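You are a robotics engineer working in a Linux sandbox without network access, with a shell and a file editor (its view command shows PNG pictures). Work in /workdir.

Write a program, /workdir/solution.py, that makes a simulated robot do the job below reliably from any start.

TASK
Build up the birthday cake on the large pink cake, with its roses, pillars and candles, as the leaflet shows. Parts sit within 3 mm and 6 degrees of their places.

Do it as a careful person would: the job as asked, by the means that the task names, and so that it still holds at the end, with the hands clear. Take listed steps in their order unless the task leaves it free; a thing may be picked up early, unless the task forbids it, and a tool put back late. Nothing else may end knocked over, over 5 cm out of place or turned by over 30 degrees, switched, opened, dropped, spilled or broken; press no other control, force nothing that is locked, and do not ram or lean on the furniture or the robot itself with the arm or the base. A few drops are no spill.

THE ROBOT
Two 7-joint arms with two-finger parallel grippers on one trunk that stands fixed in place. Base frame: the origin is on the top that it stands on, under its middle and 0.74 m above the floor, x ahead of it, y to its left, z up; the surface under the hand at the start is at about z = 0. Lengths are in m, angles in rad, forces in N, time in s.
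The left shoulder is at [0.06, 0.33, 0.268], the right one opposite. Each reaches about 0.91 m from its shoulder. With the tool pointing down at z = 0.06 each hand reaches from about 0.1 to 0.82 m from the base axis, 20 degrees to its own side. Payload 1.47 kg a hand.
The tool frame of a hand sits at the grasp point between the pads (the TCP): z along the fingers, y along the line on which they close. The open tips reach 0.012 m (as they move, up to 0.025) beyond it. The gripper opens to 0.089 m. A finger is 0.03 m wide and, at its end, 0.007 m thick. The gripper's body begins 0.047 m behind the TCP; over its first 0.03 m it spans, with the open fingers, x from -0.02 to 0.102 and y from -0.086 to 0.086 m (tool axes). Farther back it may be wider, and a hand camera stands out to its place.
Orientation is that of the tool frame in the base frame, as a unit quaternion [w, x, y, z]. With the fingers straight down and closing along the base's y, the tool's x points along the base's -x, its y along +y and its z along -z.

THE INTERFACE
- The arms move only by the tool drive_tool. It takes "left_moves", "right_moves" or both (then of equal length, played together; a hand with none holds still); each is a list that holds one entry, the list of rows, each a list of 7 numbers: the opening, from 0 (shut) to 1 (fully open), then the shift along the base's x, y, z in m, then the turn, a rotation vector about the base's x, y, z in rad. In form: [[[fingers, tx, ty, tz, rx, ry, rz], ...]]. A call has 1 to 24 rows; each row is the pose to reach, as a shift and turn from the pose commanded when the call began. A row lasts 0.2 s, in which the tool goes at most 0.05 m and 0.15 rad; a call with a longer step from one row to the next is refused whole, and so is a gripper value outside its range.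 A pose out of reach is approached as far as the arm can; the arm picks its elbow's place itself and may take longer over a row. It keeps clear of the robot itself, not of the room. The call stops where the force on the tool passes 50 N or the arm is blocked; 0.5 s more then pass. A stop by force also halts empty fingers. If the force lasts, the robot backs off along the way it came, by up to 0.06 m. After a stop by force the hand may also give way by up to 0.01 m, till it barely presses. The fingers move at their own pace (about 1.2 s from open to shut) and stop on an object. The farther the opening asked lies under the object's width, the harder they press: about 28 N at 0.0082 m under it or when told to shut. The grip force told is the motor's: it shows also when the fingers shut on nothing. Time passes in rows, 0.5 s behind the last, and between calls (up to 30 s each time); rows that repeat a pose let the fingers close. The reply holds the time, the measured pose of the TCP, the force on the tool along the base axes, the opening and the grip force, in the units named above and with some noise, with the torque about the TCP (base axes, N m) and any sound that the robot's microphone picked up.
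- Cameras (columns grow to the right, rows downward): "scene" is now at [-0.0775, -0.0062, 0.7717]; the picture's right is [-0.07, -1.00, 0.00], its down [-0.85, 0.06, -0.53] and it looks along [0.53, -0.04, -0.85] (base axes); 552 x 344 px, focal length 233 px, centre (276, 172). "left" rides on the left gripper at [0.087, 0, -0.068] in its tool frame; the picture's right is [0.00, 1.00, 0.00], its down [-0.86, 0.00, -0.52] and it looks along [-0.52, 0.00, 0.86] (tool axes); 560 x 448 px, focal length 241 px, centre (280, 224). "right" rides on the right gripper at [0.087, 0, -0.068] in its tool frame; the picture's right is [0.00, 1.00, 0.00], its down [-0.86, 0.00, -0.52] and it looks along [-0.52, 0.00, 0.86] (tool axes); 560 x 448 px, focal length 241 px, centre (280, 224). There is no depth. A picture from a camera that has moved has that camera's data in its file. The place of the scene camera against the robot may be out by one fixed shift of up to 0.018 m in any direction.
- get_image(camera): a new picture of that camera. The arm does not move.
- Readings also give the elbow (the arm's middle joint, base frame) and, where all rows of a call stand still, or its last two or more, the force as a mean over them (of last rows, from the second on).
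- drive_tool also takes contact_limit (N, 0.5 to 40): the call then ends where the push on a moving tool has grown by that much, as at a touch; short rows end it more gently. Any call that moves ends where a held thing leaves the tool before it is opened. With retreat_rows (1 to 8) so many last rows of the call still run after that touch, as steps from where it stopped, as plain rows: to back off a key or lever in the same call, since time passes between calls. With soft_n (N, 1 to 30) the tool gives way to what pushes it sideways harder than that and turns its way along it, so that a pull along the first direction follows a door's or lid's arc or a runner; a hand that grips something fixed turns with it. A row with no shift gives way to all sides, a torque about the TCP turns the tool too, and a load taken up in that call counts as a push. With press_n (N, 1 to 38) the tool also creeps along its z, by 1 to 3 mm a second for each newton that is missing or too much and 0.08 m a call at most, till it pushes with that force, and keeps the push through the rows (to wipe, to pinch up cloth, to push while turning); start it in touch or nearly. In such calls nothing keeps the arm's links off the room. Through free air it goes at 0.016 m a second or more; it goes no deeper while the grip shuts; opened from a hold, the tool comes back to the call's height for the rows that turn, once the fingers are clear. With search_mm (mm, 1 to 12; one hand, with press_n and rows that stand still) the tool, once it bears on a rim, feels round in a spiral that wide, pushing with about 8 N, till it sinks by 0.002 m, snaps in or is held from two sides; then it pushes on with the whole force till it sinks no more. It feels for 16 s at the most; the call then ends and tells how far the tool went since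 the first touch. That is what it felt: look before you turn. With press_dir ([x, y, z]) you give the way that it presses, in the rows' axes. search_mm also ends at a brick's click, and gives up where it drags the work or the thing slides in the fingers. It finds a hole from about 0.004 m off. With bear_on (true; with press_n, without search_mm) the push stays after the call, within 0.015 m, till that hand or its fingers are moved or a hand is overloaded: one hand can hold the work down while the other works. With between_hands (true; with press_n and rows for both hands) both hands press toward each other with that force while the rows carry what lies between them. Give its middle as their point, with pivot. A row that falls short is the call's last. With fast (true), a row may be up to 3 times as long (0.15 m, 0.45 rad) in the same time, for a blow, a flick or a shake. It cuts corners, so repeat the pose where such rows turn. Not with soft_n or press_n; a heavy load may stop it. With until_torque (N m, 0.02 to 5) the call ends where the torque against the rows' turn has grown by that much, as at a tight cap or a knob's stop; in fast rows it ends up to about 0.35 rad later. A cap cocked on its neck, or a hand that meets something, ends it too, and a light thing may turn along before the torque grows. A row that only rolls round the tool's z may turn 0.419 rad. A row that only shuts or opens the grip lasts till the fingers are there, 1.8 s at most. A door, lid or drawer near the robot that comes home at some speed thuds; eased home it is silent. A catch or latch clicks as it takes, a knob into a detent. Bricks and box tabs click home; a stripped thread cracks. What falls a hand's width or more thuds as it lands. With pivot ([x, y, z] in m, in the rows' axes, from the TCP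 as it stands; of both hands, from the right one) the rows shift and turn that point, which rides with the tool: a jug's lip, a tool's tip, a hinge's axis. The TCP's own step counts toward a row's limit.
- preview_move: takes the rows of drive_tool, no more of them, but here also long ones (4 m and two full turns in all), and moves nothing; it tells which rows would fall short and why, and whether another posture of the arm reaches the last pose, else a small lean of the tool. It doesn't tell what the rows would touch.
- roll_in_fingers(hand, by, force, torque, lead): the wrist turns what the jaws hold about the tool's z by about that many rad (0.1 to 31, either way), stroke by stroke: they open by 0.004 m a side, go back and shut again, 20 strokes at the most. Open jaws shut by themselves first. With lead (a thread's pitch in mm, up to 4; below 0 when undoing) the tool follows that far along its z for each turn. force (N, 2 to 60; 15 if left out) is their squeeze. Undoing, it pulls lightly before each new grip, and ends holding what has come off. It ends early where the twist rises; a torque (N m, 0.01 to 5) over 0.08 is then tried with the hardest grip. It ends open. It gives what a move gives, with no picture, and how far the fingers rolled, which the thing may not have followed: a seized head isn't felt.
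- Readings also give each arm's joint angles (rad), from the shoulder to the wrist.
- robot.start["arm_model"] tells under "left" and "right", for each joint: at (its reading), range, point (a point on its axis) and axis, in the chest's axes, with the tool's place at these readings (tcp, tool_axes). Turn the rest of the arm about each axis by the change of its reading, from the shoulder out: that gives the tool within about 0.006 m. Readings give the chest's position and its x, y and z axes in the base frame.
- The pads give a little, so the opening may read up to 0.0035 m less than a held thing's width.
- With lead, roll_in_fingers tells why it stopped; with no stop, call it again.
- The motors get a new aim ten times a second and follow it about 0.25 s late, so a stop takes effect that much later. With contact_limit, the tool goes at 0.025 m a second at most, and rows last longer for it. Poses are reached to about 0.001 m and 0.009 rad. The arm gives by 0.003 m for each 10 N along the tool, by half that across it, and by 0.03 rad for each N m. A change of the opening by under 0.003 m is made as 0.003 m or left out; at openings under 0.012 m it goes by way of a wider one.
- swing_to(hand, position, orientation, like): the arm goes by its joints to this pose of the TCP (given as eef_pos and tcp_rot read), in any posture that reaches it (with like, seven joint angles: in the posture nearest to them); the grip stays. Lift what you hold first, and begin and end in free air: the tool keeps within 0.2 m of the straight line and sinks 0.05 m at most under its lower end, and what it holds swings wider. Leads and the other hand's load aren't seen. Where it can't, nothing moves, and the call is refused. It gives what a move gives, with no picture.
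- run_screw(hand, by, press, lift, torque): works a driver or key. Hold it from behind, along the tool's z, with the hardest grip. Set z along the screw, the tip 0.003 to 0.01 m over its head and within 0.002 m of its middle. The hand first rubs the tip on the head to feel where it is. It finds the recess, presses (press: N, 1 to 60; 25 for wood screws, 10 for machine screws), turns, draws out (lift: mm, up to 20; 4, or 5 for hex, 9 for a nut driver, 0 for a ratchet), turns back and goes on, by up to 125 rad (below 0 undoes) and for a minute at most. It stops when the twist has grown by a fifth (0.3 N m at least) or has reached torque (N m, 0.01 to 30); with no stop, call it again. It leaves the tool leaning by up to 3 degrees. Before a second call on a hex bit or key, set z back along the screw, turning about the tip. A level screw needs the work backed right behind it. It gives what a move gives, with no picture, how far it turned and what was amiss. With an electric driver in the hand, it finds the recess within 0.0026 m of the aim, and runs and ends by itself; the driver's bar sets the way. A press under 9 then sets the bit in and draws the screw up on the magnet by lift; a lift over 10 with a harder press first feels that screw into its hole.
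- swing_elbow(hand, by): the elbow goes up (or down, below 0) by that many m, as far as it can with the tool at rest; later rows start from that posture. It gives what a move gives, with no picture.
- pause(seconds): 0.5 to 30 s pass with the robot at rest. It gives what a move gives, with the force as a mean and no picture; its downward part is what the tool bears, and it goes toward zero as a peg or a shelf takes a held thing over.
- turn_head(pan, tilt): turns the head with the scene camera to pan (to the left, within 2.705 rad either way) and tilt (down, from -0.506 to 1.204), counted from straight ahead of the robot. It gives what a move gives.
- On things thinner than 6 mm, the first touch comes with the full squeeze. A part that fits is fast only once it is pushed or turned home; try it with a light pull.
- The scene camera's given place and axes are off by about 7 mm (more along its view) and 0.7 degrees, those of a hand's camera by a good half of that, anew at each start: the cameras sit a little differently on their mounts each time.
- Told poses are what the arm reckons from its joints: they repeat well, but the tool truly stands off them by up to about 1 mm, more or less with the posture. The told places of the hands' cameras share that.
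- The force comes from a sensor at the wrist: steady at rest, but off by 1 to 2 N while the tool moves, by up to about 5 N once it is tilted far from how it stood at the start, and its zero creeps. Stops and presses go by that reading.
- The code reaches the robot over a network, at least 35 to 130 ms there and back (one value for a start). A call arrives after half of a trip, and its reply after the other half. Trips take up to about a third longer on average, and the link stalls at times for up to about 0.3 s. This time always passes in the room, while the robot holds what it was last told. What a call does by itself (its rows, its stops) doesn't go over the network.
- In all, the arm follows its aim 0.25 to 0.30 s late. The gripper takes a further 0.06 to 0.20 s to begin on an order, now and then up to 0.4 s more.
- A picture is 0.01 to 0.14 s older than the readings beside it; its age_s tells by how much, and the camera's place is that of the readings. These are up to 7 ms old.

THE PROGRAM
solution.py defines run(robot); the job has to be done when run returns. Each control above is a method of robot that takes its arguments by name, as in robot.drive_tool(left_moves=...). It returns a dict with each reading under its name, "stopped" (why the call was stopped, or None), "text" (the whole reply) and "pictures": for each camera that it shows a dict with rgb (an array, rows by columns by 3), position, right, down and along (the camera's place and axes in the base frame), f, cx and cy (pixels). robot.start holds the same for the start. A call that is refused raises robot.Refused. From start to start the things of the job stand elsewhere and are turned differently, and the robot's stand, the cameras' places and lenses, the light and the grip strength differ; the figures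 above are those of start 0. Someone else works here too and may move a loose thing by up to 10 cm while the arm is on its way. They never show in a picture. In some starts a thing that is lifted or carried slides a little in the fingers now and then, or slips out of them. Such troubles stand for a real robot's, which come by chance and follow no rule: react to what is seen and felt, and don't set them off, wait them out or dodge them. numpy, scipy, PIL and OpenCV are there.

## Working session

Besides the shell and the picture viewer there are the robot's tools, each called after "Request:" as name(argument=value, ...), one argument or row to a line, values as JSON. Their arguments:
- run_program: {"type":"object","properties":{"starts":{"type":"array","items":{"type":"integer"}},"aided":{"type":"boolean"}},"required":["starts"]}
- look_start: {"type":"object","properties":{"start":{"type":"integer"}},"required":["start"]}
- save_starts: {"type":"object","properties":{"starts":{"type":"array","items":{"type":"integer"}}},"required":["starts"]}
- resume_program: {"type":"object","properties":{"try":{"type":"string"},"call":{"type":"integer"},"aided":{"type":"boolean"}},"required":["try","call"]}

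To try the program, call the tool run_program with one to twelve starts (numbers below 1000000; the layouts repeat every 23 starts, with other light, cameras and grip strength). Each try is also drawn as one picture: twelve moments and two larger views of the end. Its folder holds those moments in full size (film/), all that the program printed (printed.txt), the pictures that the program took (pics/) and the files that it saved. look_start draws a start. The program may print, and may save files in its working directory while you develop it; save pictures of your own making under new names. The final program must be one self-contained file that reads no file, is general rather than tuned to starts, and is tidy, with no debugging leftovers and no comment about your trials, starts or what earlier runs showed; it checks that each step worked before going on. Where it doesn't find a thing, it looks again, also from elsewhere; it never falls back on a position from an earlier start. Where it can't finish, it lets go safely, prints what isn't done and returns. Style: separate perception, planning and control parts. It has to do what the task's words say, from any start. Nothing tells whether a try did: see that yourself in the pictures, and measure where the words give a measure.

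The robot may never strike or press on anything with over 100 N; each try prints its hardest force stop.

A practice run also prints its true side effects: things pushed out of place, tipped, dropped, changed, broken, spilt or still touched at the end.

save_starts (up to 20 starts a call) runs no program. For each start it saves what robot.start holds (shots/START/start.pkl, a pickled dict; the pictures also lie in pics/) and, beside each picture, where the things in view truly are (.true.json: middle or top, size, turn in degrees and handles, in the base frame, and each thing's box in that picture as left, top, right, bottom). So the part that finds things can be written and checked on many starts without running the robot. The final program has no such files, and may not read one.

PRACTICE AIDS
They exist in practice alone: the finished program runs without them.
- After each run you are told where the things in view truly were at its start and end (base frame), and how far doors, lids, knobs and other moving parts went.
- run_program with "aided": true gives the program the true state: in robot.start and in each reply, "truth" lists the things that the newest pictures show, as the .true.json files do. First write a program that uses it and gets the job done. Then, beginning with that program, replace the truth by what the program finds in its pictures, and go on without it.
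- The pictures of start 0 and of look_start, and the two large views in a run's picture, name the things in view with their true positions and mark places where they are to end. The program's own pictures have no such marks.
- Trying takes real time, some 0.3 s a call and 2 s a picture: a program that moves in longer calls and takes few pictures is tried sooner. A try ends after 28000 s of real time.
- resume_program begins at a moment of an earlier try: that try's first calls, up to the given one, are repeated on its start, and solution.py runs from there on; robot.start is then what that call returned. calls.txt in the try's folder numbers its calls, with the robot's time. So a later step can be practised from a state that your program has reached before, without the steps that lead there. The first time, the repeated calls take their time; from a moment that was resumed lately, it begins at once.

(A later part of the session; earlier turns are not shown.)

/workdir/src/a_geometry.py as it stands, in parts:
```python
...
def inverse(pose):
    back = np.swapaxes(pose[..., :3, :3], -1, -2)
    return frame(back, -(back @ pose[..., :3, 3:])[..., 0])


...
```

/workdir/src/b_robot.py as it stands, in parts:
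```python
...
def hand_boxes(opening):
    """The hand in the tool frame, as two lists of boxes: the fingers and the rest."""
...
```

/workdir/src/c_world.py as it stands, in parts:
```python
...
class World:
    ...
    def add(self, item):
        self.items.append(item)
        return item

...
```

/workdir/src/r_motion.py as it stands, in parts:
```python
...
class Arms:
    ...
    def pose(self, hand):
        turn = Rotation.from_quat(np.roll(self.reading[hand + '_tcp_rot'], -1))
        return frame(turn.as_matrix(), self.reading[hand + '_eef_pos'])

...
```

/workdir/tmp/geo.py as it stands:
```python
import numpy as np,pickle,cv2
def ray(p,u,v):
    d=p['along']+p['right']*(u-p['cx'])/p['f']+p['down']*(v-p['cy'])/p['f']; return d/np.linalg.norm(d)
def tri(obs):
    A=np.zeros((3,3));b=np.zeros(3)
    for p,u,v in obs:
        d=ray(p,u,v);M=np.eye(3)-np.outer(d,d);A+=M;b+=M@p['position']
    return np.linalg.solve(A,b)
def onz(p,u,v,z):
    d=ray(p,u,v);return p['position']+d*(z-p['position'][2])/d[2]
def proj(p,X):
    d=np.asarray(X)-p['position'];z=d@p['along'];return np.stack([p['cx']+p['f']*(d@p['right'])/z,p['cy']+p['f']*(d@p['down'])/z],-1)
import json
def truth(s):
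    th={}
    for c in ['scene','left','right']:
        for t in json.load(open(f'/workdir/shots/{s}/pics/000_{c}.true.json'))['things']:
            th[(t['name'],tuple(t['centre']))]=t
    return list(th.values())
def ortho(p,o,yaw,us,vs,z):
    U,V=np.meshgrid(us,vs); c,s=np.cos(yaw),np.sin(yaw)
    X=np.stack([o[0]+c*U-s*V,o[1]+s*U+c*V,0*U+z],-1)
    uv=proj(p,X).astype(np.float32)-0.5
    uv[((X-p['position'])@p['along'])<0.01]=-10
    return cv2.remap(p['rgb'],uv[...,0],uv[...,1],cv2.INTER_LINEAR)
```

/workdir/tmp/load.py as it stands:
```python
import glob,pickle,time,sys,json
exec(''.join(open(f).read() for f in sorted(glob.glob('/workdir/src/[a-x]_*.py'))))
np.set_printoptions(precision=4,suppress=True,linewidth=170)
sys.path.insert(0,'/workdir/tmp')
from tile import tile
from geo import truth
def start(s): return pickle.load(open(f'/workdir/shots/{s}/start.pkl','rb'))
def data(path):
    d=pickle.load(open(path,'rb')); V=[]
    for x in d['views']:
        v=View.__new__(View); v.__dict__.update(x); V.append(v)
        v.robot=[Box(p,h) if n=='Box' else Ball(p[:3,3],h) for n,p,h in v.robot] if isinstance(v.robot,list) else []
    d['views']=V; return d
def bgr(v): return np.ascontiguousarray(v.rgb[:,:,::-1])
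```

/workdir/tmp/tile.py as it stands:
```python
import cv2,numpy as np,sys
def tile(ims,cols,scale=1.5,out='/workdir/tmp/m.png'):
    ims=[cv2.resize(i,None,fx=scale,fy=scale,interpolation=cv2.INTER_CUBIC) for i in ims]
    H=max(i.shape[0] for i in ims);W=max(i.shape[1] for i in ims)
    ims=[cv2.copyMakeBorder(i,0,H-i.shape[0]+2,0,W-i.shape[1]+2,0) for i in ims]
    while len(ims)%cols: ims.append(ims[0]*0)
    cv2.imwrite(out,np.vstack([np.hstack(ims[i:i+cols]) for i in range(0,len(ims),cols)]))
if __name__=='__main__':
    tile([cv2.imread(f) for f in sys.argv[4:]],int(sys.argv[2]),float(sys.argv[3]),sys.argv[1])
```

Request:
run_program(
  starts=[0,1,2,3,4,6,7,9,11,13,18,19],
  aided=true,
)

```text
start 0: the program ran to its end; ended at 81 s after 56 calls; force stops 0; side effects: none; picture: runs/011_start0/film.png
truly, at the start (base frame, m): large pink cake middle [0.456, -0.016, 0.049], turned 134.0 degrees; spiked cake pillar middle [0.681, -0.339, 0.021], turned 29.0 degrees; spiked cake pillar middle [0.679, -0.394, 0.036], turned 171.0 degrees; spiked cake pillar middle [0.6, -0.216, 0.021], turned -135.0 degrees; spiked cake pillar middle [0.489, -0.196, 0.021], turned -62.0 degrees; red sugar rose middle [0.602, 0.039, 0.029], turned -90.0 degrees; yellow sugar rose middle [0.756, -0.119, 0.029], turned -81.0 degrees; red sugar rose middle [0.691, -0.298, 0.029], turned -112.0 degrees; yellow sugar rose middle [0.753, -0.299, 0.029], turned -87.0 degrees; red sugar rose middle [0.42, -0.187, 0.029], turned -119.0 degrees; yellow sugar rose middle [0.82, -0.173, 0.019], turned 124.0 degrees; separator plate middle [0.662, -0.074, 0.03], turned 43.0 degrees; small white cake middle [0.213, 0.153, 0.066], turned 134.0 degrees; gold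 candle holder middle [0.575, 0.068, 0.027], turned 122.0 degrees; blue twist candle middle [0.392, 0.219, 0.039], turned 134.0 degrees; gold candle holder middle [0.264, -0.017, 0.027], turned -87.0 degrees
truly, at the end (base frame, m): large pink cake middle [0.456, -0.016, 0.049], turned 134.0 degrees; spiked cake pillar middle [0.681, -0.339, 0.021], turned 29.0 degrees; spiked cake pillar middle [0.679, -0.394, 0.036], turned 171.0 degrees; spiked cake pillar middle [0.6, -0.216, 0.021], turned -135.0 degrees; spiked cake pillar middle [0.489, -0.196, 0.021], turned -62.0 degrees; red sugar rose middle [0.602, 0.039, 0.029], turned -90.0 degrees; yellow sugar rose middle [0.756, -0.119, 0.029], turned -81.0 degrees; red sugar rose middle [0.691, -0.298, 0.029], turned -112.0 degrees; yellow sugar rose middle [0.753, -0.299, 0.029], turned -87.0 degrees; red sugar rose middle [0.42, -0.187, 0.029], turned -119.0 degrees; yellow sugar rose middle [0.82, -0.173, 0.019], turned 124.0 degrees; separator plate middle [0.662, -0.074, 0.03], turned 43.0 degrees; small white cake middle [0.213, 0.153, 0.066], turned 134.0 degrees; gold candle holder middle [0.575, 0.068, 0.027], turned 122.0 degrees; blue twist candle middle [0.392, 0.219, 0.039], turned 134.0 degrees; gold candle holder middle [0.264, -0.017, 0.027], turned -87.0 degrees

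start 1: the program ran to its end; ended at 80 s after 52 calls; force stops 0; side effects: none; picture: runs/011_start1/film.png
truly, at the start (base frame, m): large pink cake middle [0.463, -0.021, 0.049], turned 134.0 degrees; spiked cake pillar middle [0.545, -0.332, 0.036], turned 128.0 degrees; spiked cake pillar middle [0.637, -0.428, 0.036], turned -59.0 degrees; spiked cake pillar middle [0.773, -0.084, 0.011], turned -137.0 degrees; spiked cake pillar middle [0.651, -0.284, 0.021], turned 132.0 degrees; red sugar rose middle [0.848, -0.246, 0.019], turned -64.0 degrees; yellow sugar rose middle [0.695, -0.067, 0.029], turned -57.0 degrees; red sugar rose middle [0.711, -0.299, 0.029], turned 82.0 degrees; yellow sugar rose middle [0.75, -0.336, 0.019], turned -157.0 degrees; red sugar rose middle [0.496, -0.255, 0.029], turned -143.0 degrees; yellow sugar rose middle [0.416, -0.187, 0.029], turned 101.0 degrees; separator plate middle [0.595, -0.158, 0.03], turned 134.0 degrees; small white cake middle [0.219, 0.146, 0.066], turned 134.0 degrees; gold candle holder middle [0.298, 0.01, 0.027], turned 143.0 degrees; blue twist candle middle [0.397, 0.214, 0.039], turned 134.0 degrees; gold candle holder middle [0.315, 0.068, 0.027], turned 36.0 degrees
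truly, at the end (base frame, m): large pink cake middle [0.463, -0.021, 0.049], turned 134.0 degrees; spiked cake pillar middle [0.545, -0.332, 0.036], turned 128.0 degrees; spiked cake pillar middle [0.637, -0.428, 0.036], turned -59.0 degrees; spiked cake pillar middle [0.773, -0.084, 0.011], turned -137.0 degrees; spiked cake pillar middle [0.651, -0.284, 0.021], turned 132.0 degrees; red sugar rose middle [0.848, -0.246, 0.019], turned -64.0 degrees; yellow sugar rose middle [0.695, -0.067, 0.029], turned -57.0 degrees; red sugar rose middle [0.711, -0.299, 0.029], turned 82.0 degrees; yellow sugar rose middle [0.75, -0.336, 0.019], turned -157.0 degrees; red sugar rose middle [0.496, -0.255, 0.029], turned -143.0 degrees; yellow sugar rose middle [0.416, -0.187, 0.029], turned 101.0 degrees; separator plate middle [0.595, -0.158, 0.03], turned 134.0 degrees; small white cake middle [0.219, 0.146, 0.066], turned 134.0 degrees; gold candle holder middle [0.298, 0.01, 0.027], turned 143.0 degrees; blue twist candle middle [0.397, 0.214, 0.039], turned 134.0 degrees; gold candle holder middle [0.315, 0.068, 0.027], turned 36.0 degrees

start 2: the program ran to its end; ended at 72 s after 53 calls; force stops 0; side effects: none; picture: runs/011_start2/film.png
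truly, at the start (base frame, m): large pink cake middle [0.462, 0.155, 0.049], turned 0.0 degrees; spiked cake pillar middle [0.672, -0.207, 0.013], turned 110.0 degrees; spiked cake pillar middle [0.375, -0.003, 0.021], turned 103.0 degrees; spiked cake pillar middle [0.424, -0.15, 0.021], turned 175.0 degrees; spiked cake pillar middle [0.323, -0.065, 0.011], turned -179.0 degrees; red sugar rose middle [0.528, -0.149, 0.029], turned 17.0 degrees; yellow sugar rose middle [0.611, -0.272, 0.029], turned -80.0 degrees; red sugar rose middle [0.583, -0.167, 0.025], turned -175.0 degrees; yellow sugar rose middle [0.48, -0.148, 0.029], turned -40.0 degrees; red sugar rose middle [0.619, -0.008, 0.029], turned -45.0 degrees; yellow sugar rose middle [0.494, -0.201, 0.029], turned 118.0 degrees; separator plate middle [0.51, -0.041, 0.03], turned 88.0 degrees; small white cake middle [0.468, 0.441, 0.066], turned 88.0 degrees; gold candle holder middle [0.653, 0.299, 0.027], turned 177.0 degrees; blue twist candle middle [0.64, 0.359, 0.039], turned 88.0 degrees; gold candle holder middle [0.627, 0.252, 0.027], turned -130.0 degrees
truly, at the end (base frame, m): large pink cake middle [0.462, 0.155, 0.049], turned 0.0 degrees; spiked cake pillar middle [0.672, -0.207, 0.013], turned 110.0 degrees; spiked cake pillar middle [0.375, -0.003, 0.021], turned 103.0 degrees; spiked cake pillar middle [0.424, -0.15, 0.021], turned 175.0 degrees; spiked cake pillar middle [0.323, -0.065, 0.011], turned -179.0 degrees; red sugar rose middle [0.528, -0.149, 0.029], turned 17.0 degrees; yellow sugar rose middle [0.611, -0.272, 0.029], turned -80.0 degrees; red sugar rose middle [0.583, -0.167, 0.025], turned -175.0 degrees; yellow sugar rose middle [0.48, -0.148, 0.029], turned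 -40.0 degrees; red sugar rose middle [0.619, -0.008, 0.029], turned -45.0 degrees; yellow sugar rose middle [0.494, -0.201, 0.029], turned 118.0 degrees; separator plate middle [0.51, -0.041, 0.03], turned 88.0 degrees; small white cake middle [0.468, 0.441, 0.066], turned 88.0 degrees; gold candle holder middle [0.653, 0.299, 0.027], turned 177.0 degrees; gold candle holder middle [0.627, 0.252, 0.027], turned -130.0 degrees

start 3: the program ran to its end; ended at 77 s after 52 calls; force stops 0; side effects: none; picture: runs/011_start3/film.png
truly, at the start (base frame, m): large pink cake middle [0.463, -0.032, 0.049], turned 135.0 degrees; spiked cake pillar middle [0.429, -0.236, 0.014], turned -23.0 degrees; spiked cake pillar middle [0.404, -0.177, 0.019], turned 152.0 degrees; spiked cake pillar middle [0.569, -0.234, 0.021], turned 46.0 degrees; spiked cake pillar middle [0.578, -0.368, 0.036], turned -131.0 degrees; red sugar rose middle [0.679, -0.401, 0.029], turned -12.0 degrees; yellow sugar rose middle [0.82, -0.166, 0.019], turned -25.0 degrees; red sugar rose middle [0.761, -0.314, 0.029], turned -71.0 degrees; yellow sugar rose middle [0.632, -0.3, 0.029], turned 85.0 degrees; red sugar rose middle [0.648, -0.007, 0.029], turned 141.0 degrees; yellow sugar rose middle [0.689, -0.061, 0.029], turned -42.0 degrees; separator plate middle [0.598, -0.166, 0.03], turned 135.0 degrees; small white cake middle [0.216, 0.131, 0.066], turned 135.0 degrees; gold candle holder middle [0.487, 0.142, 0.027], turned 162.0 degrees; blue twist candle middle [0.392, 0.202, 0.039], turned 135.0 degrees; gold candle holder middle [0.18, 0.026, 0.017], turned 130.0 degrees
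truly, at the end (base frame, m): large pink cake middle [0.463, -0.032, 0.049], turned 135.0 degrees; spiked cake pillar middle [0.429, -0.236, 0.014], turned -23.0 degrees; spiked cake pillar middle [0.404, -0.177, 0.019], turned 152.0 degrees; spiked cake pillar middle [0.569, -0.234, 0.021], turned 46.0 degrees; spiked cake pillar middle [0.578, -0.368, 0.036], turned -131.0 degrees; red sugar rose middle [0.679, -0.401, 0.029], turned -12.0 degrees; yellow sugar rose middle [0.82, -0.166, 0.019], turned -25.0 degrees; red sugar rose middle [0.761, -0.314, 0.029], turned -71.0 degrees; yellow sugar rose middle [0.632, -0.3, 0.029], turned 85.0 degrees; red sugar rose middle [0.648, -0.007, 0.029], turned 141.0 degrees; yellow sugar rose middle [0.689, -0.061, 0.029], turned -42.0 degrees; separator plate middle [0.598, -0.166, 0.03], turned 135.0 degrees; small white cake middle [0.216, 0.131, 0.066], turned 135.0 degrees; gold candle holder middle [0.487, 0.142, 0.027], turned 162.0 degrees; blue twist candle middle [0.392, 0.202, 0.039], turned 135.0 degrees; gold candle holder middle [0.18, 0.026, 0.017], turned 130.0 degrees

start 4: the program ran to its end; ended at 71 s after 53 calls; force stops 0; side effects: none; picture: runs/011_start4/film.png
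truly, at the start (base frame, m): large pink cake middle [0.425, 0.157, 0.049], turned -90.0 degrees; spiked cake pillar middle [0.33, -0.004, 0.011], turned 177.0 degrees; spiked cake pillar middle [0.445, -0.194, 0.021], turned -35.0 degrees; spiked cake pillar middle [0.368, -0.047, 0.046], turned 27.0 degrees; spiked cake pillar middle [0.607, -0.28, 0.036], turned 52.0 degrees; red sugar rose middle [0.604, 0.022, 0.029], turned -162.0 degrees; yellow sugar rose middle [0.488, -0.168, 0.029], turned -160.0 degrees; red sugar rose middle [0.443, -0.262, 0.029], turned -82.0 degrees; yellow sugar rose middle [0.591, -0.066, 0.021], turned -115.0 degrees; red sugar rose middle [0.557, -0.276, 0.019], turned 152.0 degrees; yellow sugar rose middle [0.646, 0.147, 0.029], turned 5.0 degrees; separator plate middle [0.505, -0.04, 0.03], turned 90.0 degrees; small white cake middle [0.445, 0.44, 0.066], turned 90.0 degrees; gold candle holder middle [0.646, 0.22, 0.027], turned 166.0 degrees; blue twist candle middle [0.62, 0.365, 0.039], turned 90.0 degrees; gold candle holder middle [0.573, 0.293, 0.027], turned 15.0 degrees
truly, at the end (base frame, m): large pink cake middle [0.425, 0.157, 0.049], turned -90.0 degrees; spiked cake pillar middle [0.33, -0.004, 0.011], turned 177.0 degrees; spiked cake pillar middle [0.445, -0.194, 0.021], turned -35.0 degrees; spiked cake pillar middle [0.368, -0.047, 0.046], turned 27.0 degrees; spiked cake pillar middle [0.607, -0.28, 0.036], turned 52.0 degrees; red sugar rose middle [0.604, 0.022, 0.029], turned -162.0 degrees; yellow sugar rose middle [0.488, -0.168, 0.029], turned -160.0 degrees; red sugar rose middle [0.443, -0.262, 0.029], turned -82.0 degrees; yellow sugar rose middle [0.591, -0.066, 0.021], turned -115.0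 degrees; red sugar rose middle [0.557, -0.276, 0.019], turned 152.0 degrees; yellow sugar rose middle [0.646, 0.147, 0.029], turned 5.0 degrees; separator plate middle [0.505, -0.04, 0.03], turned 90.0 degrees; small white cake middle [0.445, 0.44, 0.066], turned 90.0 degrees; gold candle holder middle [0.646, 0.22, 0.027], turned 166.0 degrees; gold candle holder middle [0.573, 0.293, 0.027], turned 15.0 degrees

start 6: the program ran to its end; ended at 72 s after 52 calls; force stops 0; side effects: none; picture: runs/011_start6/film.png
truly, at the start (base frame, m): large pink cake middle [0.519, 0.19, 0.049], turned 3.0 degrees; spiked cake pillar middle [0.535, -0.338, 0.011], turned 108.0 degrees; spiked cake pillar middle [0.489, -0.127, 0.021], turned 53.0 degrees; spiked cake pillar middle [0.586, -0.248, 0.02], turned -11.0 degrees; spiked cake pillar middle [0.324, -0.075, 0.011], turned -175.0 degrees; red sugar rose middle [0.398, -0.277, 0.019], turned -120.0 degrees; yellow sugar rose middle [0.457, -0.242, 0.029], turned 14.0 degrees; red sugar rose middle [0.435, -0.185, 0.029], turned 172.0 degrees; yellow sugar rose middle [0.633, -0.056, 0.029], turned 0.0 degrees; red sugar rose middle [0.611, -0.319, 0.011], turned -12.0 degrees; yellow sugar rose middle [0.617, -0.006, 0.029], turned -157.0 degrees; separator plate middle [0.505, -0.04, 0.03], turned 90.0 degrees; small white cake middle [0.445, 0.44, 0.066], turned 90.0 degrees; blue twist candle middle [0.62, 0.365, 0.039], turned 90.0 degrees; gold candle holder middle [0.363, 0.22, 0.027], turned -88.0 degrees; blue twist candle middle [0.62, 0.415, 0.039], turned 90.0 degrees
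truly, at the end (base frame, m): large pink cake middle [0.519, 0.19, 0.049], turned 3.0 degrees; spiked cake pillar middle [0.535, -0.338, 0.011], turned 108.0 degrees; spiked cake pillar middle [0.489, -0.127, 0.021], turned 53.0 degrees; spiked cake pillar middle [0.586, -0.248, 0.02], turned -11.0 degrees; spiked cake pillar middle [0.324, -0.075, 0.011], turned -175.0 degrees; red sugar rose middle [0.398, -0.277, 0.019], turned -120.0 degrees; yellow sugar rose middle [0.457, -0.242, 0.029], turned 14.0 degrees; red sugar rose middle [0.435, -0.185, 0.029], turned 172.0 degrees; yellow sugar rose middle [0.633, -0.056, 0.029], turned 0.0 degrees; red sugar rose middle [0.611, -0.319, 0.011], turned -12.0 degrees; yellow sugar rose middle [0.617, -0.006, 0.029], turned -157.0 degrees; separator plate middle [0.505, -0.04, 0.03], turned 90.0 degrees; small white cake middle [0.445, 0.44, 0.066], turned 90.0 degrees; gold candle holder middle [0.273, 0.286, 0.008], turned 83.0 degrees; gold candle holder middle [0.363, 0.22, 0.027], turned -88.0 degrees; slate grey cake board middle [0.505, 0.15, 0.023], turned 90.0 degrees

start 7: the program ran to its end; ended at 75 s after 52 calls; force stops 0; side effects: none; picture: runs/011_start7/film.png
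truly, at the start (base frame, m): large pink cake middle [0.466, -0.032, 0.049], turned 135.0 degrees; spiked cake pillar middle [0.786, -0.33, 0.014], turned 105.0 degrees; spiked cake pillar middle [0.541, -0.328, 0.036], turned -30.0 degrees; spiked cake pillar middle [0.49, -0.236, 0.021], turned 179.0 degrees; spiked cake pillar middle [0.635, -0.45, 0.011], turned 77.0 degrees; red sugar rose middle [0.73, -0.368, 0.019], turned 4.0 degrees; yellow sugar rose middle [0.682, -0.084, 0.029], turned 3.0 degrees; red sugar rose middle [0.632, -0.277, 0.029], turned -166.0 degrees; yellow sugar rose middle [0.683, -0.322, 0.029], turned 12.0 degrees; red sugar rose middle [0.613, 0.043, 0.019], turned -163.0 degrees; yellow sugar rose middle [0.712, -0.285, 0.029], turned -96.0 degrees; separator plate middle [0.602, -0.165, 0.03], turned 135.0 degrees; small white cake middle [0.218, 0.129, 0.066], turned 135.0 degrees; gold candle holder middle [0.354, -0.191, 0.017], turned -170.0 degrees; blue twist candle middle [0.394, 0.201, 0.039], turned 135.0 degrees; gold candle holder middle [0.577, 0.063, 0.018], turned -50.0 degrees
truly, at the end (base frame, m): large pink cake middle [0.466, -0.032, 0.049], turned 135.0 degrees; spiked cake pillar middle [0.786, -0.33, 0.014], turned 105.0 degrees; spiked cake pillar middle [0.541, -0.328, 0.036], turned -30.0 degrees; spiked cake pillar middle [0.49, -0.236, 0.021], turned 179.0 degrees; spiked cake pillar middle [0.635, -0.45, 0.011], turned 77.0 degrees; red sugar rose middle [0.73, -0.368, 0.019], turned 4.0 degrees; yellow sugar rose middle [0.682, -0.084, 0.029], turned 3.0 degrees; red sugar rose middle [0.632, -0.277, 0.029], turned -166.0 degrees; yellow sugar rose middle [0.683, -0.322, 0.029], turned 12.0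 degrees; red sugar rose middle [0.613, 0.043, 0.019], turned -163.0 degrees; yellow sugar rose middle [0.712, -0.285, 0.029], turned -96.0 degrees; separator plate middle [0.602, -0.165, 0.03], turned 135.0 degrees; small white cake middle [0.218, 0.129, 0.066], turned 135.0 degrees; gold candle holder middle [0.354, -0.191, 0.017], turned -170.0 degrees; blue twist candle middle [0.394, 0.201, 0.039], turned 135.0 degrees; gold candle holder middle [0.577, 0.063, 0.018], turned -50.0 degrees

start 9: the program ran to its end; ended at 73 s after 53 calls; force stops 0; side effects: none; picture: runs/011_start9/film.png
truly, at the start (base frame, m): large pink cake middle [0.463, -0.032, 0.049], turned 135.0 degrees; spiked cake pillar middle [0.64, -0.078, 0.022], turned 151.0 degrees; spiked cake pillar middle [0.567, -0.204, 0.022], turned -58.0 degrees; spiked cake pillar middle [0.711, -0.161, 0.021], turned -133.0 degrees; spiked cake pillar middle [0.751, -0.207, 0.021], turned 54.0 degrees; red sugar rose middle [0.856, -0.215, 0.029], turned 148.0 degrees; yellow sugar rose middle [0.568, 0.09, 0.019], turned -74.0 degrees; red sugar rose middle [0.627, -0.239, 0.029], turned 180.0 degrees; yellow sugar rose middle [0.764, -0.261, 0.031], turned 135.0 degrees; red sugar rose middle [0.815, -0.256, 0.029], turned -105.0 degrees; yellow sugar rose middle [0.394, -0.172, 0.029], turned -69.0 degrees; separator plate middle [0.727, -0.377, 0.025], turned -74.0 degrees; small white cake middle [0.216, 0.131, 0.066], turned 135.0 degrees; gold candle holder middle [0.315, 0.077, 0.027], turned 45.0 degrees; blue twist candle middle [0.392, 0.202, 0.039], turned 135.0 degrees; gold candle holder middle [0.301, 0.003, 0.027], turned -74.0 degrees
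truly, at the end (base frame, m): large pink cake middle [0.463, -0.032, 0.049], turned 135.0 degrees; spiked cake pillar middle [0.64, -0.078, 0.022], turned 151.0 degrees; spiked cake pillar middle [0.567, -0.204, 0.022], turned -58.0 degrees; spiked cake pillar middle [0.711, -0.161, 0.021], turned -133.0 degrees; spiked cake pillar middle [0.751, -0.207, 0.021], turned 54.0 degrees; yellow sugar rose middle [0.568, 0.09, 0.019], turned -74.0 degrees; red sugar rose middle [0.627, -0.239, 0.029], turned 180.0 degrees; yellow sugar rose middle [0.764, -0.261, 0.031], turned 135.0 degrees; red sugar rose middle [0.815, -0.256, 0.029], turned -105.0 degrees; yellow sugar rose middle [0.394, -0.172, 0.029], turned -69.0 degrees; separator plate middle [0.727, -0.377, 0.025], turned -74.0 degrees; small white cake middle [0.216, 0.131, 0.066], turned 135.0 degrees; gold candle holder middle [0.315, 0.077, 0.027], turned 45.0 degrees; blue twist candle middle [0.392, 0.202, 0.039], turned 135.0 degrees; gold candle holder middle [0.301, 0.003, 0.027], turned -74.0 degrees; blue twist candle middle [0.357, 0.237, 0.039], turned 135.0 degrees

start 11: the program ran to its end; ended at 66 s after 52 calls; force stops 0; side effects: none; picture: runs/011_start11/film.png
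truly, at the start (base frame, m): large pink cake middle [0.502, 0.144, 0.049], turned 90.0 degrees; spiked cake pillar middle [0.505, -0.169, 0.022], turned 159.0 degrees; spiked cake pillar middle [0.428, -0.248, 0.021], turned -16.0 degrees; spiked cake pillar middle [0.323, -0.181, 0.011], turned 7.0 degrees; spiked cake pillar middle [0.328, 0.222, 0.011], turned -10.0 degrees; red sugar rose middle [0.641, -0.156, 0.029], turned -30.0 degrees; yellow sugar rose middle [0.428, -0.163, 0.029], turned 142.0 degrees; red sugar rose middle [0.515, -0.258, 0.029], turned 28.0 degrees; yellow sugar rose middle [0.584, -0.272, 0.029], turned -38.0 degrees; red sugar rose middle [0.66, -0.259, 0.019], turned -54.0 degrees; yellow sugar rose middle [0.66, 0.088, 0.019], turned 26.0 degrees; separator plate middle [0.503, -0.046, 0.03], turned 90.0 degrees; small white cake middle [0.441, 0.434, 0.066], turned 90.0 degrees; gold candle holder middle [0.596, 0.304, 0.027], turned -2.0 degrees; blue twist candle middle [0.616, 0.36, 0.039], turned 90.0 degrees; gold candle holder middle [0.651, 0.25, 0.027], turned -21.0 degrees
truly, at the end (base frame, m): large pink cake middle [0.502, 0.144, 0.049], turned 90.0 degrees; spiked cake pillar middle [0.505, -0.169, 0.022], turned 159.0 degrees; spiked cake pillar middle [0.428, -0.248, 0.021], turned -16.0 degrees; spiked cake pillar middle [0.323, -0.181, 0.011], turned 7.0 degrees; spiked cake pillar middle [0.328, 0.222, 0.011], turned -10.0 degrees; yellow sugar rose middle [0.428, -0.163, 0.029], turned 142.0 degrees; red sugar rose middle [0.515, -0.258, 0.029], turned 28.0 degrees; yellow sugar rose middle [0.584, -0.272, 0.029], turned -38.0 degrees; red sugar rose middle [0.66, -0.259, 0.019], turned -54.0 degrees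; yellow sugar rose middle [0.66, 0.088, 0.019], turned 26.0 degrees; separator plate middle [0.503, -0.046, 0.03], turned 90.0 degrees; small white cake middle [0.441, 0.434, 0.066], turned 90.0 degrees; gold candle holder middle [0.596, 0.304, 0.027], turned -2.0 degrees; gold candle holder middle [0.651, 0.25, 0.027], turned -21.0 degrees; slate grey cake board middle [0.502, 0.144, 0.023], turned 90.0 degrees

start 13: the program ran to its end; ended at 68 s after 52 calls; force stops 0; side effects: none; picture: runs/011_start13/film.png
truly, at the start (base frame, m): large pink cake middle [0.428, -0.055, 0.049], turned 132.0 degrees; spiked cake pillar middle [0.579, -0.449, 0.019], turned -86.0 degrees; spiked cake pillar middle [0.643, -0.336, 0.022], turned -144.0 degrees; spiked cake pillar middle [0.586, -0.015, 0.019], turned -60.0 degrees; spiked cake pillar middle [0.599, -0.289, 0.022], turned 143.0 degrees; red sugar rose middle [0.664, -0.121, 0.029], turned 116.0 degrees; yellow sugar rose middle [0.672, -0.368, 0.029], turned 41.0 degrees; red sugar rose middle [0.772, -0.293, 0.029], turned 100.0 degrees; yellow sugar rose middle [0.447, -0.411, 0.014], turned -26.0 degrees; red sugar rose middle [0.641, -0.426, 0.029], turned 138.0 degrees; yellow sugar rose middle [0.802, -0.239, 0.016], turned 138.0 degrees; separator plate middle [0.556, -0.195, 0.03], turned 132.0 degrees; small white cake middle [0.188, 0.119, 0.066], turned 132.0 degrees; gold candle holder middle [0.581, -0.103, 0.027], turned 37.0 degrees; blue twist candle middle [0.368, 0.181, 0.039], turned 132.0 degrees; gold candle holder middle [0.327, 0.074, 0.027], turned 116.0 degrees
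truly, at the end (base frame, m): large pink cake middle [0.428, -0.055, 0.049], turned 132.0 degrees; spiked cake pillar middle [0.579, -0.449, 0.019], turned -86.0 degrees; spiked cake pillar middle [0.643, -0.336, 0.022], turned -144.0 degrees; spiked cake pillar middle [0.586, -0.015, 0.019], turned -60.0 degrees; spiked cake pillar middle [0.599, -0.289, 0.022], turned 143.0 degrees; yellow sugar rose middle [0.672, -0.368, 0.029], turned 41.0 degrees; yellow sugar rose middle [0.447, -0.411, 0.014], turned -26.0 degrees; red sugar rose middle [0.641, -0.426, 0.029], turned 138.0 degrees; separator plate middle [0.556, -0.195, 0.03], turned 132.0 degrees; small white cake middle [0.188, 0.119, 0.066], turned 132.0 degrees; gold candle holder middle [0.327, 0.074, 0.027], turned 116.0 degrees; gold candle holder middle [0.142, 0.211, 0.027], turned 0.0 degrees; cake leaflet middle [0.415, -0.545, 0.133], turned 128.0 degrees; slate grey cake board middle [0.428, -0.055, 0.023], turned 132.0 degrees

start 18: the program ran to its end; ended at 74 s after 53 calls; force stops 0; side effects: none; picture: runs/011_start18/film.png
truly, at the start (base frame, m): large pink cake middle [0.5, 0.041, 0.049], turned 43.0 degrees; spiked cake pillar middle [0.707, -0.363, 0.021], turned -169.0 degrees; spiked cake pillar middle [0.575, -0.339, 0.021], turned -120.0 degrees; spiked cake pillar middle [0.729, -0.079, 0.019], turned 90.0 degrees; spiked cake pillar middle [0.691, -0.021, 0.014], turned -41.0 degrees; red sugar rose middle [0.744, -0.322, 0.029], turned -92.0 degrees; yellow sugar rose middle [0.643, -0.059, 0.029], turned -146.0 degrees; red sugar rose middle [0.689, -0.119, 0.029], turned 105.0 degrees; yellow sugar rose middle [0.632, -0.438, 0.01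], turned 136.0 degrees; red sugar rose middle [0.458, -0.235, 0.029], turned 170.0 degrees; yellow sugar rose middle [0.852, -0.227, 0.029], turned 133.0 degrees; separator plate middle [0.598, -0.166, 0.03], turned 135.0 degrees; small white cake middle [0.216, 0.131, 0.066], turned 135.0 degrees; gold candle holder middle [0.391, 0.313, 0.017], turned 57.0 degrees; blue twist candle middle [0.392, 0.202, 0.039], turned 135.0 degrees; gold candle holder middle [0.244, -0.015, 0.027], turned 42.0 degrees
truly, at the end (base frame, m): large pink cake middle [0.5, 0.041, 0.049], turned 43.0 degrees; spiked cake pillar middle [0.707, -0.363, 0.021], turned -169.0 degrees; spiked cake pillar middle [0.575, -0.339, 0.021], turned -120.0 degrees; spiked cake pillar middle [0.729, -0.079, 0.019], turned 90.0 degrees; spiked cake pillar middle [0.691, -0.021, 0.014], turned -41.0 degrees; red sugar rose middle [0.744, -0.322, 0.029], turned -92.0 degrees; yellow sugar rose middle [0.643, -0.059, 0.029], turned -146.0 degrees; red sugar rose middle [0.689, -0.119, 0.029], turned 105.0 degrees; yellow sugar rose middle [0.632, -0.438, 0.01], turned 136.0 degrees; red sugar rose middle [0.458, -0.235, 0.029], turned 170.0 degrees; yellow sugar rose middle [0.852, -0.227, 0.029], turned 133.0 degrees; separator plate middle [0.598, -0.166, 0.03], turned 135.0 degrees; small white cake middle [0.216, 0.131, 0.066], turned 135.0 degrees; gold candle holder middle [0.391, 0.313, 0.017], turned 57.0 degrees; blue twist candle middle [0.392, 0.202, 0.039], turned 135.0 degrees; gold candle holder middle [0.244, -0.015, 0.027], turned 42.0 degrees

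start 19: the program ran to its end; ended at 71 s after 53 calls; force stops 0; side effects: none; picture: runs/011_start19/film.png
truly, at the start (base frame, m): large pink cake middle [0.497, 0.161, 0.049], turned 88.0 degrees; spiked cake pillar middle [0.469, -0.227, 0.022], turned 110.0 degrees; spiked cake pillar middle [0.408, -0.285, 0.011], turned 104.0 degrees; spiked cake pillar middle [0.43, -0.153, 0.021], turned -63.0 degrees; spiked cake pillar middle [0.493, -0.157, 0.021], turned -170.0 degrees; red sugar rose middle [0.286, -0.171, 0.011], turned 93.0 degrees; yellow sugar rose middle [0.513, -0.207, 0.028], turned -137.0 degrees; red sugar rose middle [0.656, 0.156, 0.019], turned -120.0 degrees; yellow sugar rose middle [0.613, -0.073, 0.029], turned 174.0 degrees; red sugar rose middle [0.403, 0.002, 0.029], turned 113.0 degrees; yellow sugar rose middle [0.622, -0.181, 0.029], turned -63.0 degrees; separator plate middle [0.491, -0.029, 0.03], turned 88.0 degrees; small white cake middle [0.448, 0.452, 0.066], turned 88.0 degrees; gold candle holder middle [0.459, 0.339, 0.027], turned -143.0 degrees; blue twist candle middle [0.62, 0.371, 0.039], turned 88.0 degrees; gold candle holder middle [0.664, 0.423, 0.017], turned 51.0 degrees
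truly, at the end (base frame, m): large pink cake middle [0.497, 0.161, 0.049], turned 88.0 degrees; spiked cake pillar middle [0.469, -0.227, 0.022], turned 110.0 degrees; spiked cake pillar middle [0.408, -0.285, 0.011], turned 104.0 degrees; spiked cake pillar middle [0.43, -0.153, 0.021], turned -63.0 degrees; spiked cake pillar middle [0.493, -0.157, 0.021], turned -170.0 degrees; red sugar rose middle [0.286, -0.171, 0.011], turned 93.0 degrees; yellow sugar rose middle [0.513, -0.207, 0.028], turned -137.0 degrees; red sugar rose middle [0.656, 0.156, 0.019], turned -120.0 degrees; yellow sugar rose middle [0.613, -0.073, 0.029], turned 174.0 degrees; red sugar rose middle [0.403, 0.002, 0.029], turned 113.0 degrees; yellow sugar rose middle [0.622, -0.181, 0.029], turned -63.0 degrees; separator plate middle [0.491, -0.029, 0.03], turned 88.0 degrees; small white cake middle [0.448, 0.452, 0.066], turned 88.0 degrees; gold candle holder middle [0.459, 0.339, 0.027], turned -143.0 degrees; slate grey cake board middle [0.497, 0.161, 0.023], turned 88.0 degrees
```

```bash
cd /workdir; grep -h "SETB\|STOP\|REFUS" runs/011*/log.txt | cut -c1-200; grep -h "^pic" runs/011_start0/log.txt | head -5; tail -qn 1 runs/011*/log.txt | cut -c1-50
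```

```text
pic survey [-0.4402  0.7191 -0.435 ] [-0.0006 -0.0001 -0.0005]
pic survey [0.8232 0.5502 0.0475] [-0.0014  0.0001  0.0015]
pic survey [-0.3671  0.8515 -0.3832] [-0.0011  0.0016  0.0003]
pic survey [ 0.6642  0.509  -0.1576] [-0.0018 -0.0009  0.0001]
pic survey [-0.3624  1.5595 -0.2867] [-0.0016  0.0016  0.0002]
   #56 get_image rt=123 cpu=0.0 t=None camera=scen
   #52 get_image rt=114 cpu=0.0 t=None camera=scen
   #52 get_image rt=103 cpu=0.0 t=None camera=scen
   #52 get_image rt=104 cpu=0.0 t=None camera=scen
   #53 get_image rt=109 cpu=0.0 t=None camera=scen
   #53 get_image rt=108 cpu=0.0 t=None camera=scen
   #53 get_image rt=108 cpu=0.0 t=None camera=scen
   #52 get_image rt=111 cpu=0.0 t=None camera=scen
   #53 get_image rt=105 cpu=0.0 t=None camera=scen
   #52 get_image rt=104 cpu=0.0 t=None camera=scen
   #52 get_image rt=110 cpu=0.0 t=None camera=scen
   #53 get_image rt=107 cpu=0.0 t=None camera=scen
```

```bash
cd /workdir && cat >> tmp/load.py <<'EOF'
SURV={int(p.split('start')[1].split('/')[0]):p for p in glob.glob('/workdir/runs/011_start*/data.pkl')}
def alltruth(d,s=None):
    T={}
    for v in d['views']:
        for t in v.truth or []: T[(t['name'],tuple(t['centre']))]=t
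    return list(T.values())
EOF
cat > tmp/t4.py <<'EOF'
exec(open('tmp/load.py').read())
from collections import Counter
seen=set()
for s in sorted(SURV):
    d=data(SURV[s]); T=alltruth(d)
    print(s,dict(Counter(t['name'].split()[-1] for t in T)),[ (t['centre'],t['yaw']) for t in T if 'leaflet' in t['name']])
    for t in T:
        if t['name'] not in seen: seen.add(t['name']); print('    ',{k:v for k,v in t.items() if k!='box'})
    if s in (0,2):
      for v in d['views'][:16]:
        i=0 if v.hand=='left' else 1; n=len(v.robot)//2
        pad=v.robot[i*n+17]; tool=pad.pose@inverse(hand_boxes(0.0888)[0][0].pose)
        print('        ',v.hand,((inverse(tool)@v.told)[:3,3]*1000).round(1),((v.tool[:3,3]-tool[:3,3])*1000).round(1))
EOF
python3 tmp/t4.py
```

```text
0 {'cake': 2, 'pillar': 4, 'rose': 6, 'plate': 1, 'holder': 3, 'candle': 3} []
     {'name': 'large pink cake', 'centre': [0.456, -0.016, 0.049], 'size': [0.23, 0.23, 0.077], 'yaw': 134.0, 'tilt': 0, 'foot_top_z': [0.01, 0.087]}
     {'name': 'spiked cake pillar', 'centre': [0.681, -0.339, 0.021], 'size': [0.023, 0.023, 0.072], 'yaw': 29.0, 'tilt': 91, 'foot_top_z': [0.006, 0.037]}
     {'name': 'red sugar rose', 'centre': [0.602, 0.039, 0.029], 'size': [0.023, 0.022, 0.037], 'yaw': -90.0, 'tilt': 0, 'foot_top_z': [0.01, 0.047]}
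     {'name': 'yellow sugar rose', 'centre': [0.756, -0.119, 0.029], 'size': [0.023, 0.022, 0.037], 'yaw': -81.0, 'tilt': 0, 'foot_top_z': [0.01, 0.047]}
     {'name': 'separator plate', 'centre': [0.662, -0.074, 0.03], 'size': [0.112, 0.112, 0.039], 'yaw': 43.0, 'tilt': 0, 'foot_top_z': [0.01, 0.049]}
     {'name': 'small white cake', 'centre': [0.213, 0.153, 0.066], 'size': [0.144, 0.144, 0.055], 'yaw': 134.0, 'tilt': 0, 'foot_top_z': [0.038, 0.093]}
     {'name': 'gold candle holder', 'centre': [0.575, 0.068, 0.027], 'size': [0.017, 0.017, 0.033], 'yaw': 122.0, 'tilt': 0, 'foot_top_z': [0.01, 0.043]}
     {'name': 'blue twist candle', 'centre': [0.392, 0.219, 0.039], 'size': [0.009, 0.009, 0.057], 'yaw': 134.0, 'tilt': 0, 'foot_top_z': [0.01, 0.067]}
         right [ 87.2  -0.8 -67.4] [-0.4  0.7 -0.4]
         left [ 86.1  -0.4 -68.4] [0.8 0.6 0. ]
         right [ 87.7  -0.2 -67.2] [-0.4  0.9 -0.4]
         left [ 86.8  -0.9 -68.1] [ 0.7  0.5 -0.2]
         right [ 85.4   0.3 -67.6] [-0.4  1.6 -0.3]
         right [ 86.9  -1.  -67.5] [-0.3  0.8 -0.4]
         left [ 86.3  -0.4 -67.9] [ 0.7  0.3 -0.2]
         left [ 86.5  -0.9 -68.2] [ 0.3  0.8 -0. ]
         left [ 86.3  -0.7 -68. ] [0.9 0.1 0. ]
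         right [ 87.3  -0.6 -67.5] [-0.5  0.6 -0.2]
         left [ 86.   -0.1 -68.2] [0.8 0.5 0.1]
         left [ 86.9  -0.7 -68.2] [0.4 0.4 0.2]
         left [ 87.    0.6 -68.2] [ 0.5 -0.4  0.4]
         right [ 85.8  -0.5 -67.4] [-0.2  1.3 -0.6]
         right [ 87.2  -1.  -67.4] [-0.4  0.8 -0.6]
         right [ 87.7   0.4 -67.4] [-0.   0.7 -0.4]
1 {'cake': 2, 'pillar': 4, 'rose': 6, 'plate': 1, 'holder': 3, 'candle': 3, 'leaflet': 1} [([0.36, -0.443, 0.133], 154.0)]
     {'name': 'cake leaflet', 'centre': [0.36, -0.443, 0.133], 'size': [0.42, 0.193, 0.265], 'yaw': 154.0, 'tilt': 0, 'foot_top_z': [0.0, 0.265]}
2 {'cake': 2, 'pillar': 4, 'rose': 6, 'plate': 1, 'holder': 2, 'candle': 2, 'board': 1} []
     {'name': 'slate grey cake board', 'centre': [0.517, 0.149, 0.023], 'size': [0.84, 0.3, 0.046], 'yaw': 88.0, 'tilt': 0, 'foot_top_z': [0.0, 0.046]}
         left [ 86.6  -0.8 -68. ] [-0.6  0.7 -0.2]
         right [ 85.2  -0.4 -67.9] [-1.7 -0.2 -0.5]
         left [ 85.9  -1.  -68.2] [-0.8  1.2  0. ]
         left [ 87.1   0.3 -68.1] [0.2 0.2 0.1]
         right [ 86.    0.9 -67.8] [-1.4  0.3 -0. ]
         left [ 86.4  -0.6 -68.6] [-0.3  0.8  0.2]
         right [ 87.7  -0.4 -67.8] [-0.7 -0.2 -0.3]
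         right [ 87.5  -0.4 -67.6] [-0.5  0.  -0.4]
         left [ 86.2  -0.5 -68.3] [-0.1  1.   0.1]
         right [ 85.3  -0.1 -67.6] [-1.6 -0.2 -0.7]
         left [ 86.    0.1 -68.4] [0.3 1.1 0.4]
         left [ 86.2  -0.2 -68.1] [-0.5  0.6  0.1]
         left [ 87.1  -0.3 -68.3] [-0.1  0.1  0.3]
         right [ 85.7   0.7 -67.8] [-1.3  0.6 -0.2]
         right [ 85.8  -0.9 -67.9] [-1.4 -0.1 -0.2]
         right [ 87.6  -0.5 -67.9] [-0.7 -0.1 -0.4]
3 {'cake': 2, 'pillar': 4, 'rose': 6, 'plate': 1, 'holder': 2, 'candle': 1} []
4 {'cake': 2, 'pillar': 4, 'rose': 6, 'plate': 1, 'holder': 2, 'candle': 1, 'board': 1} []
6 {'cake': 2, 'pillar': 4, 'rose': 6, 'plate': 1, 'holder': 2, 'candle': 1, 'board': 1} []
7 {'cake': 2, 'pillar': 4, 'rose': 6, 'plate': 1, 'holder': 3, 'candle': 3} []
9 {'cake': 2, 'pillar': 4, 'rose': 6, 'plate': 1, 'holder': 3, 'candle': 3} []
11 {'cake': 2, 'pillar': 4, 'rose': 6, 'plate': 1, 'holder': 4, 'candle': 3, 'leaflet': 1, 'board': 1} [([0.201, -0.045, 0.133], 90.0)]
13 {'cake': 2, 'pillar': 4, 'rose': 6, 'plate': 1, 'holder': 4, 'candle': 3, 'board': 1} []
18 {'cake': 2, 'pillar': 4, 'rose': 6, 'plate': 1, 'holder': 2, 'candle': 2} []
19 {'cake': 2, 'pillar': 4, 'rose': 6, 'plate': 1, 'holder': 2, 'candle': 2, 'board': 1, 'leaflet': 1} [([0.178, -0.012, 0.133], 87.0)]
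```

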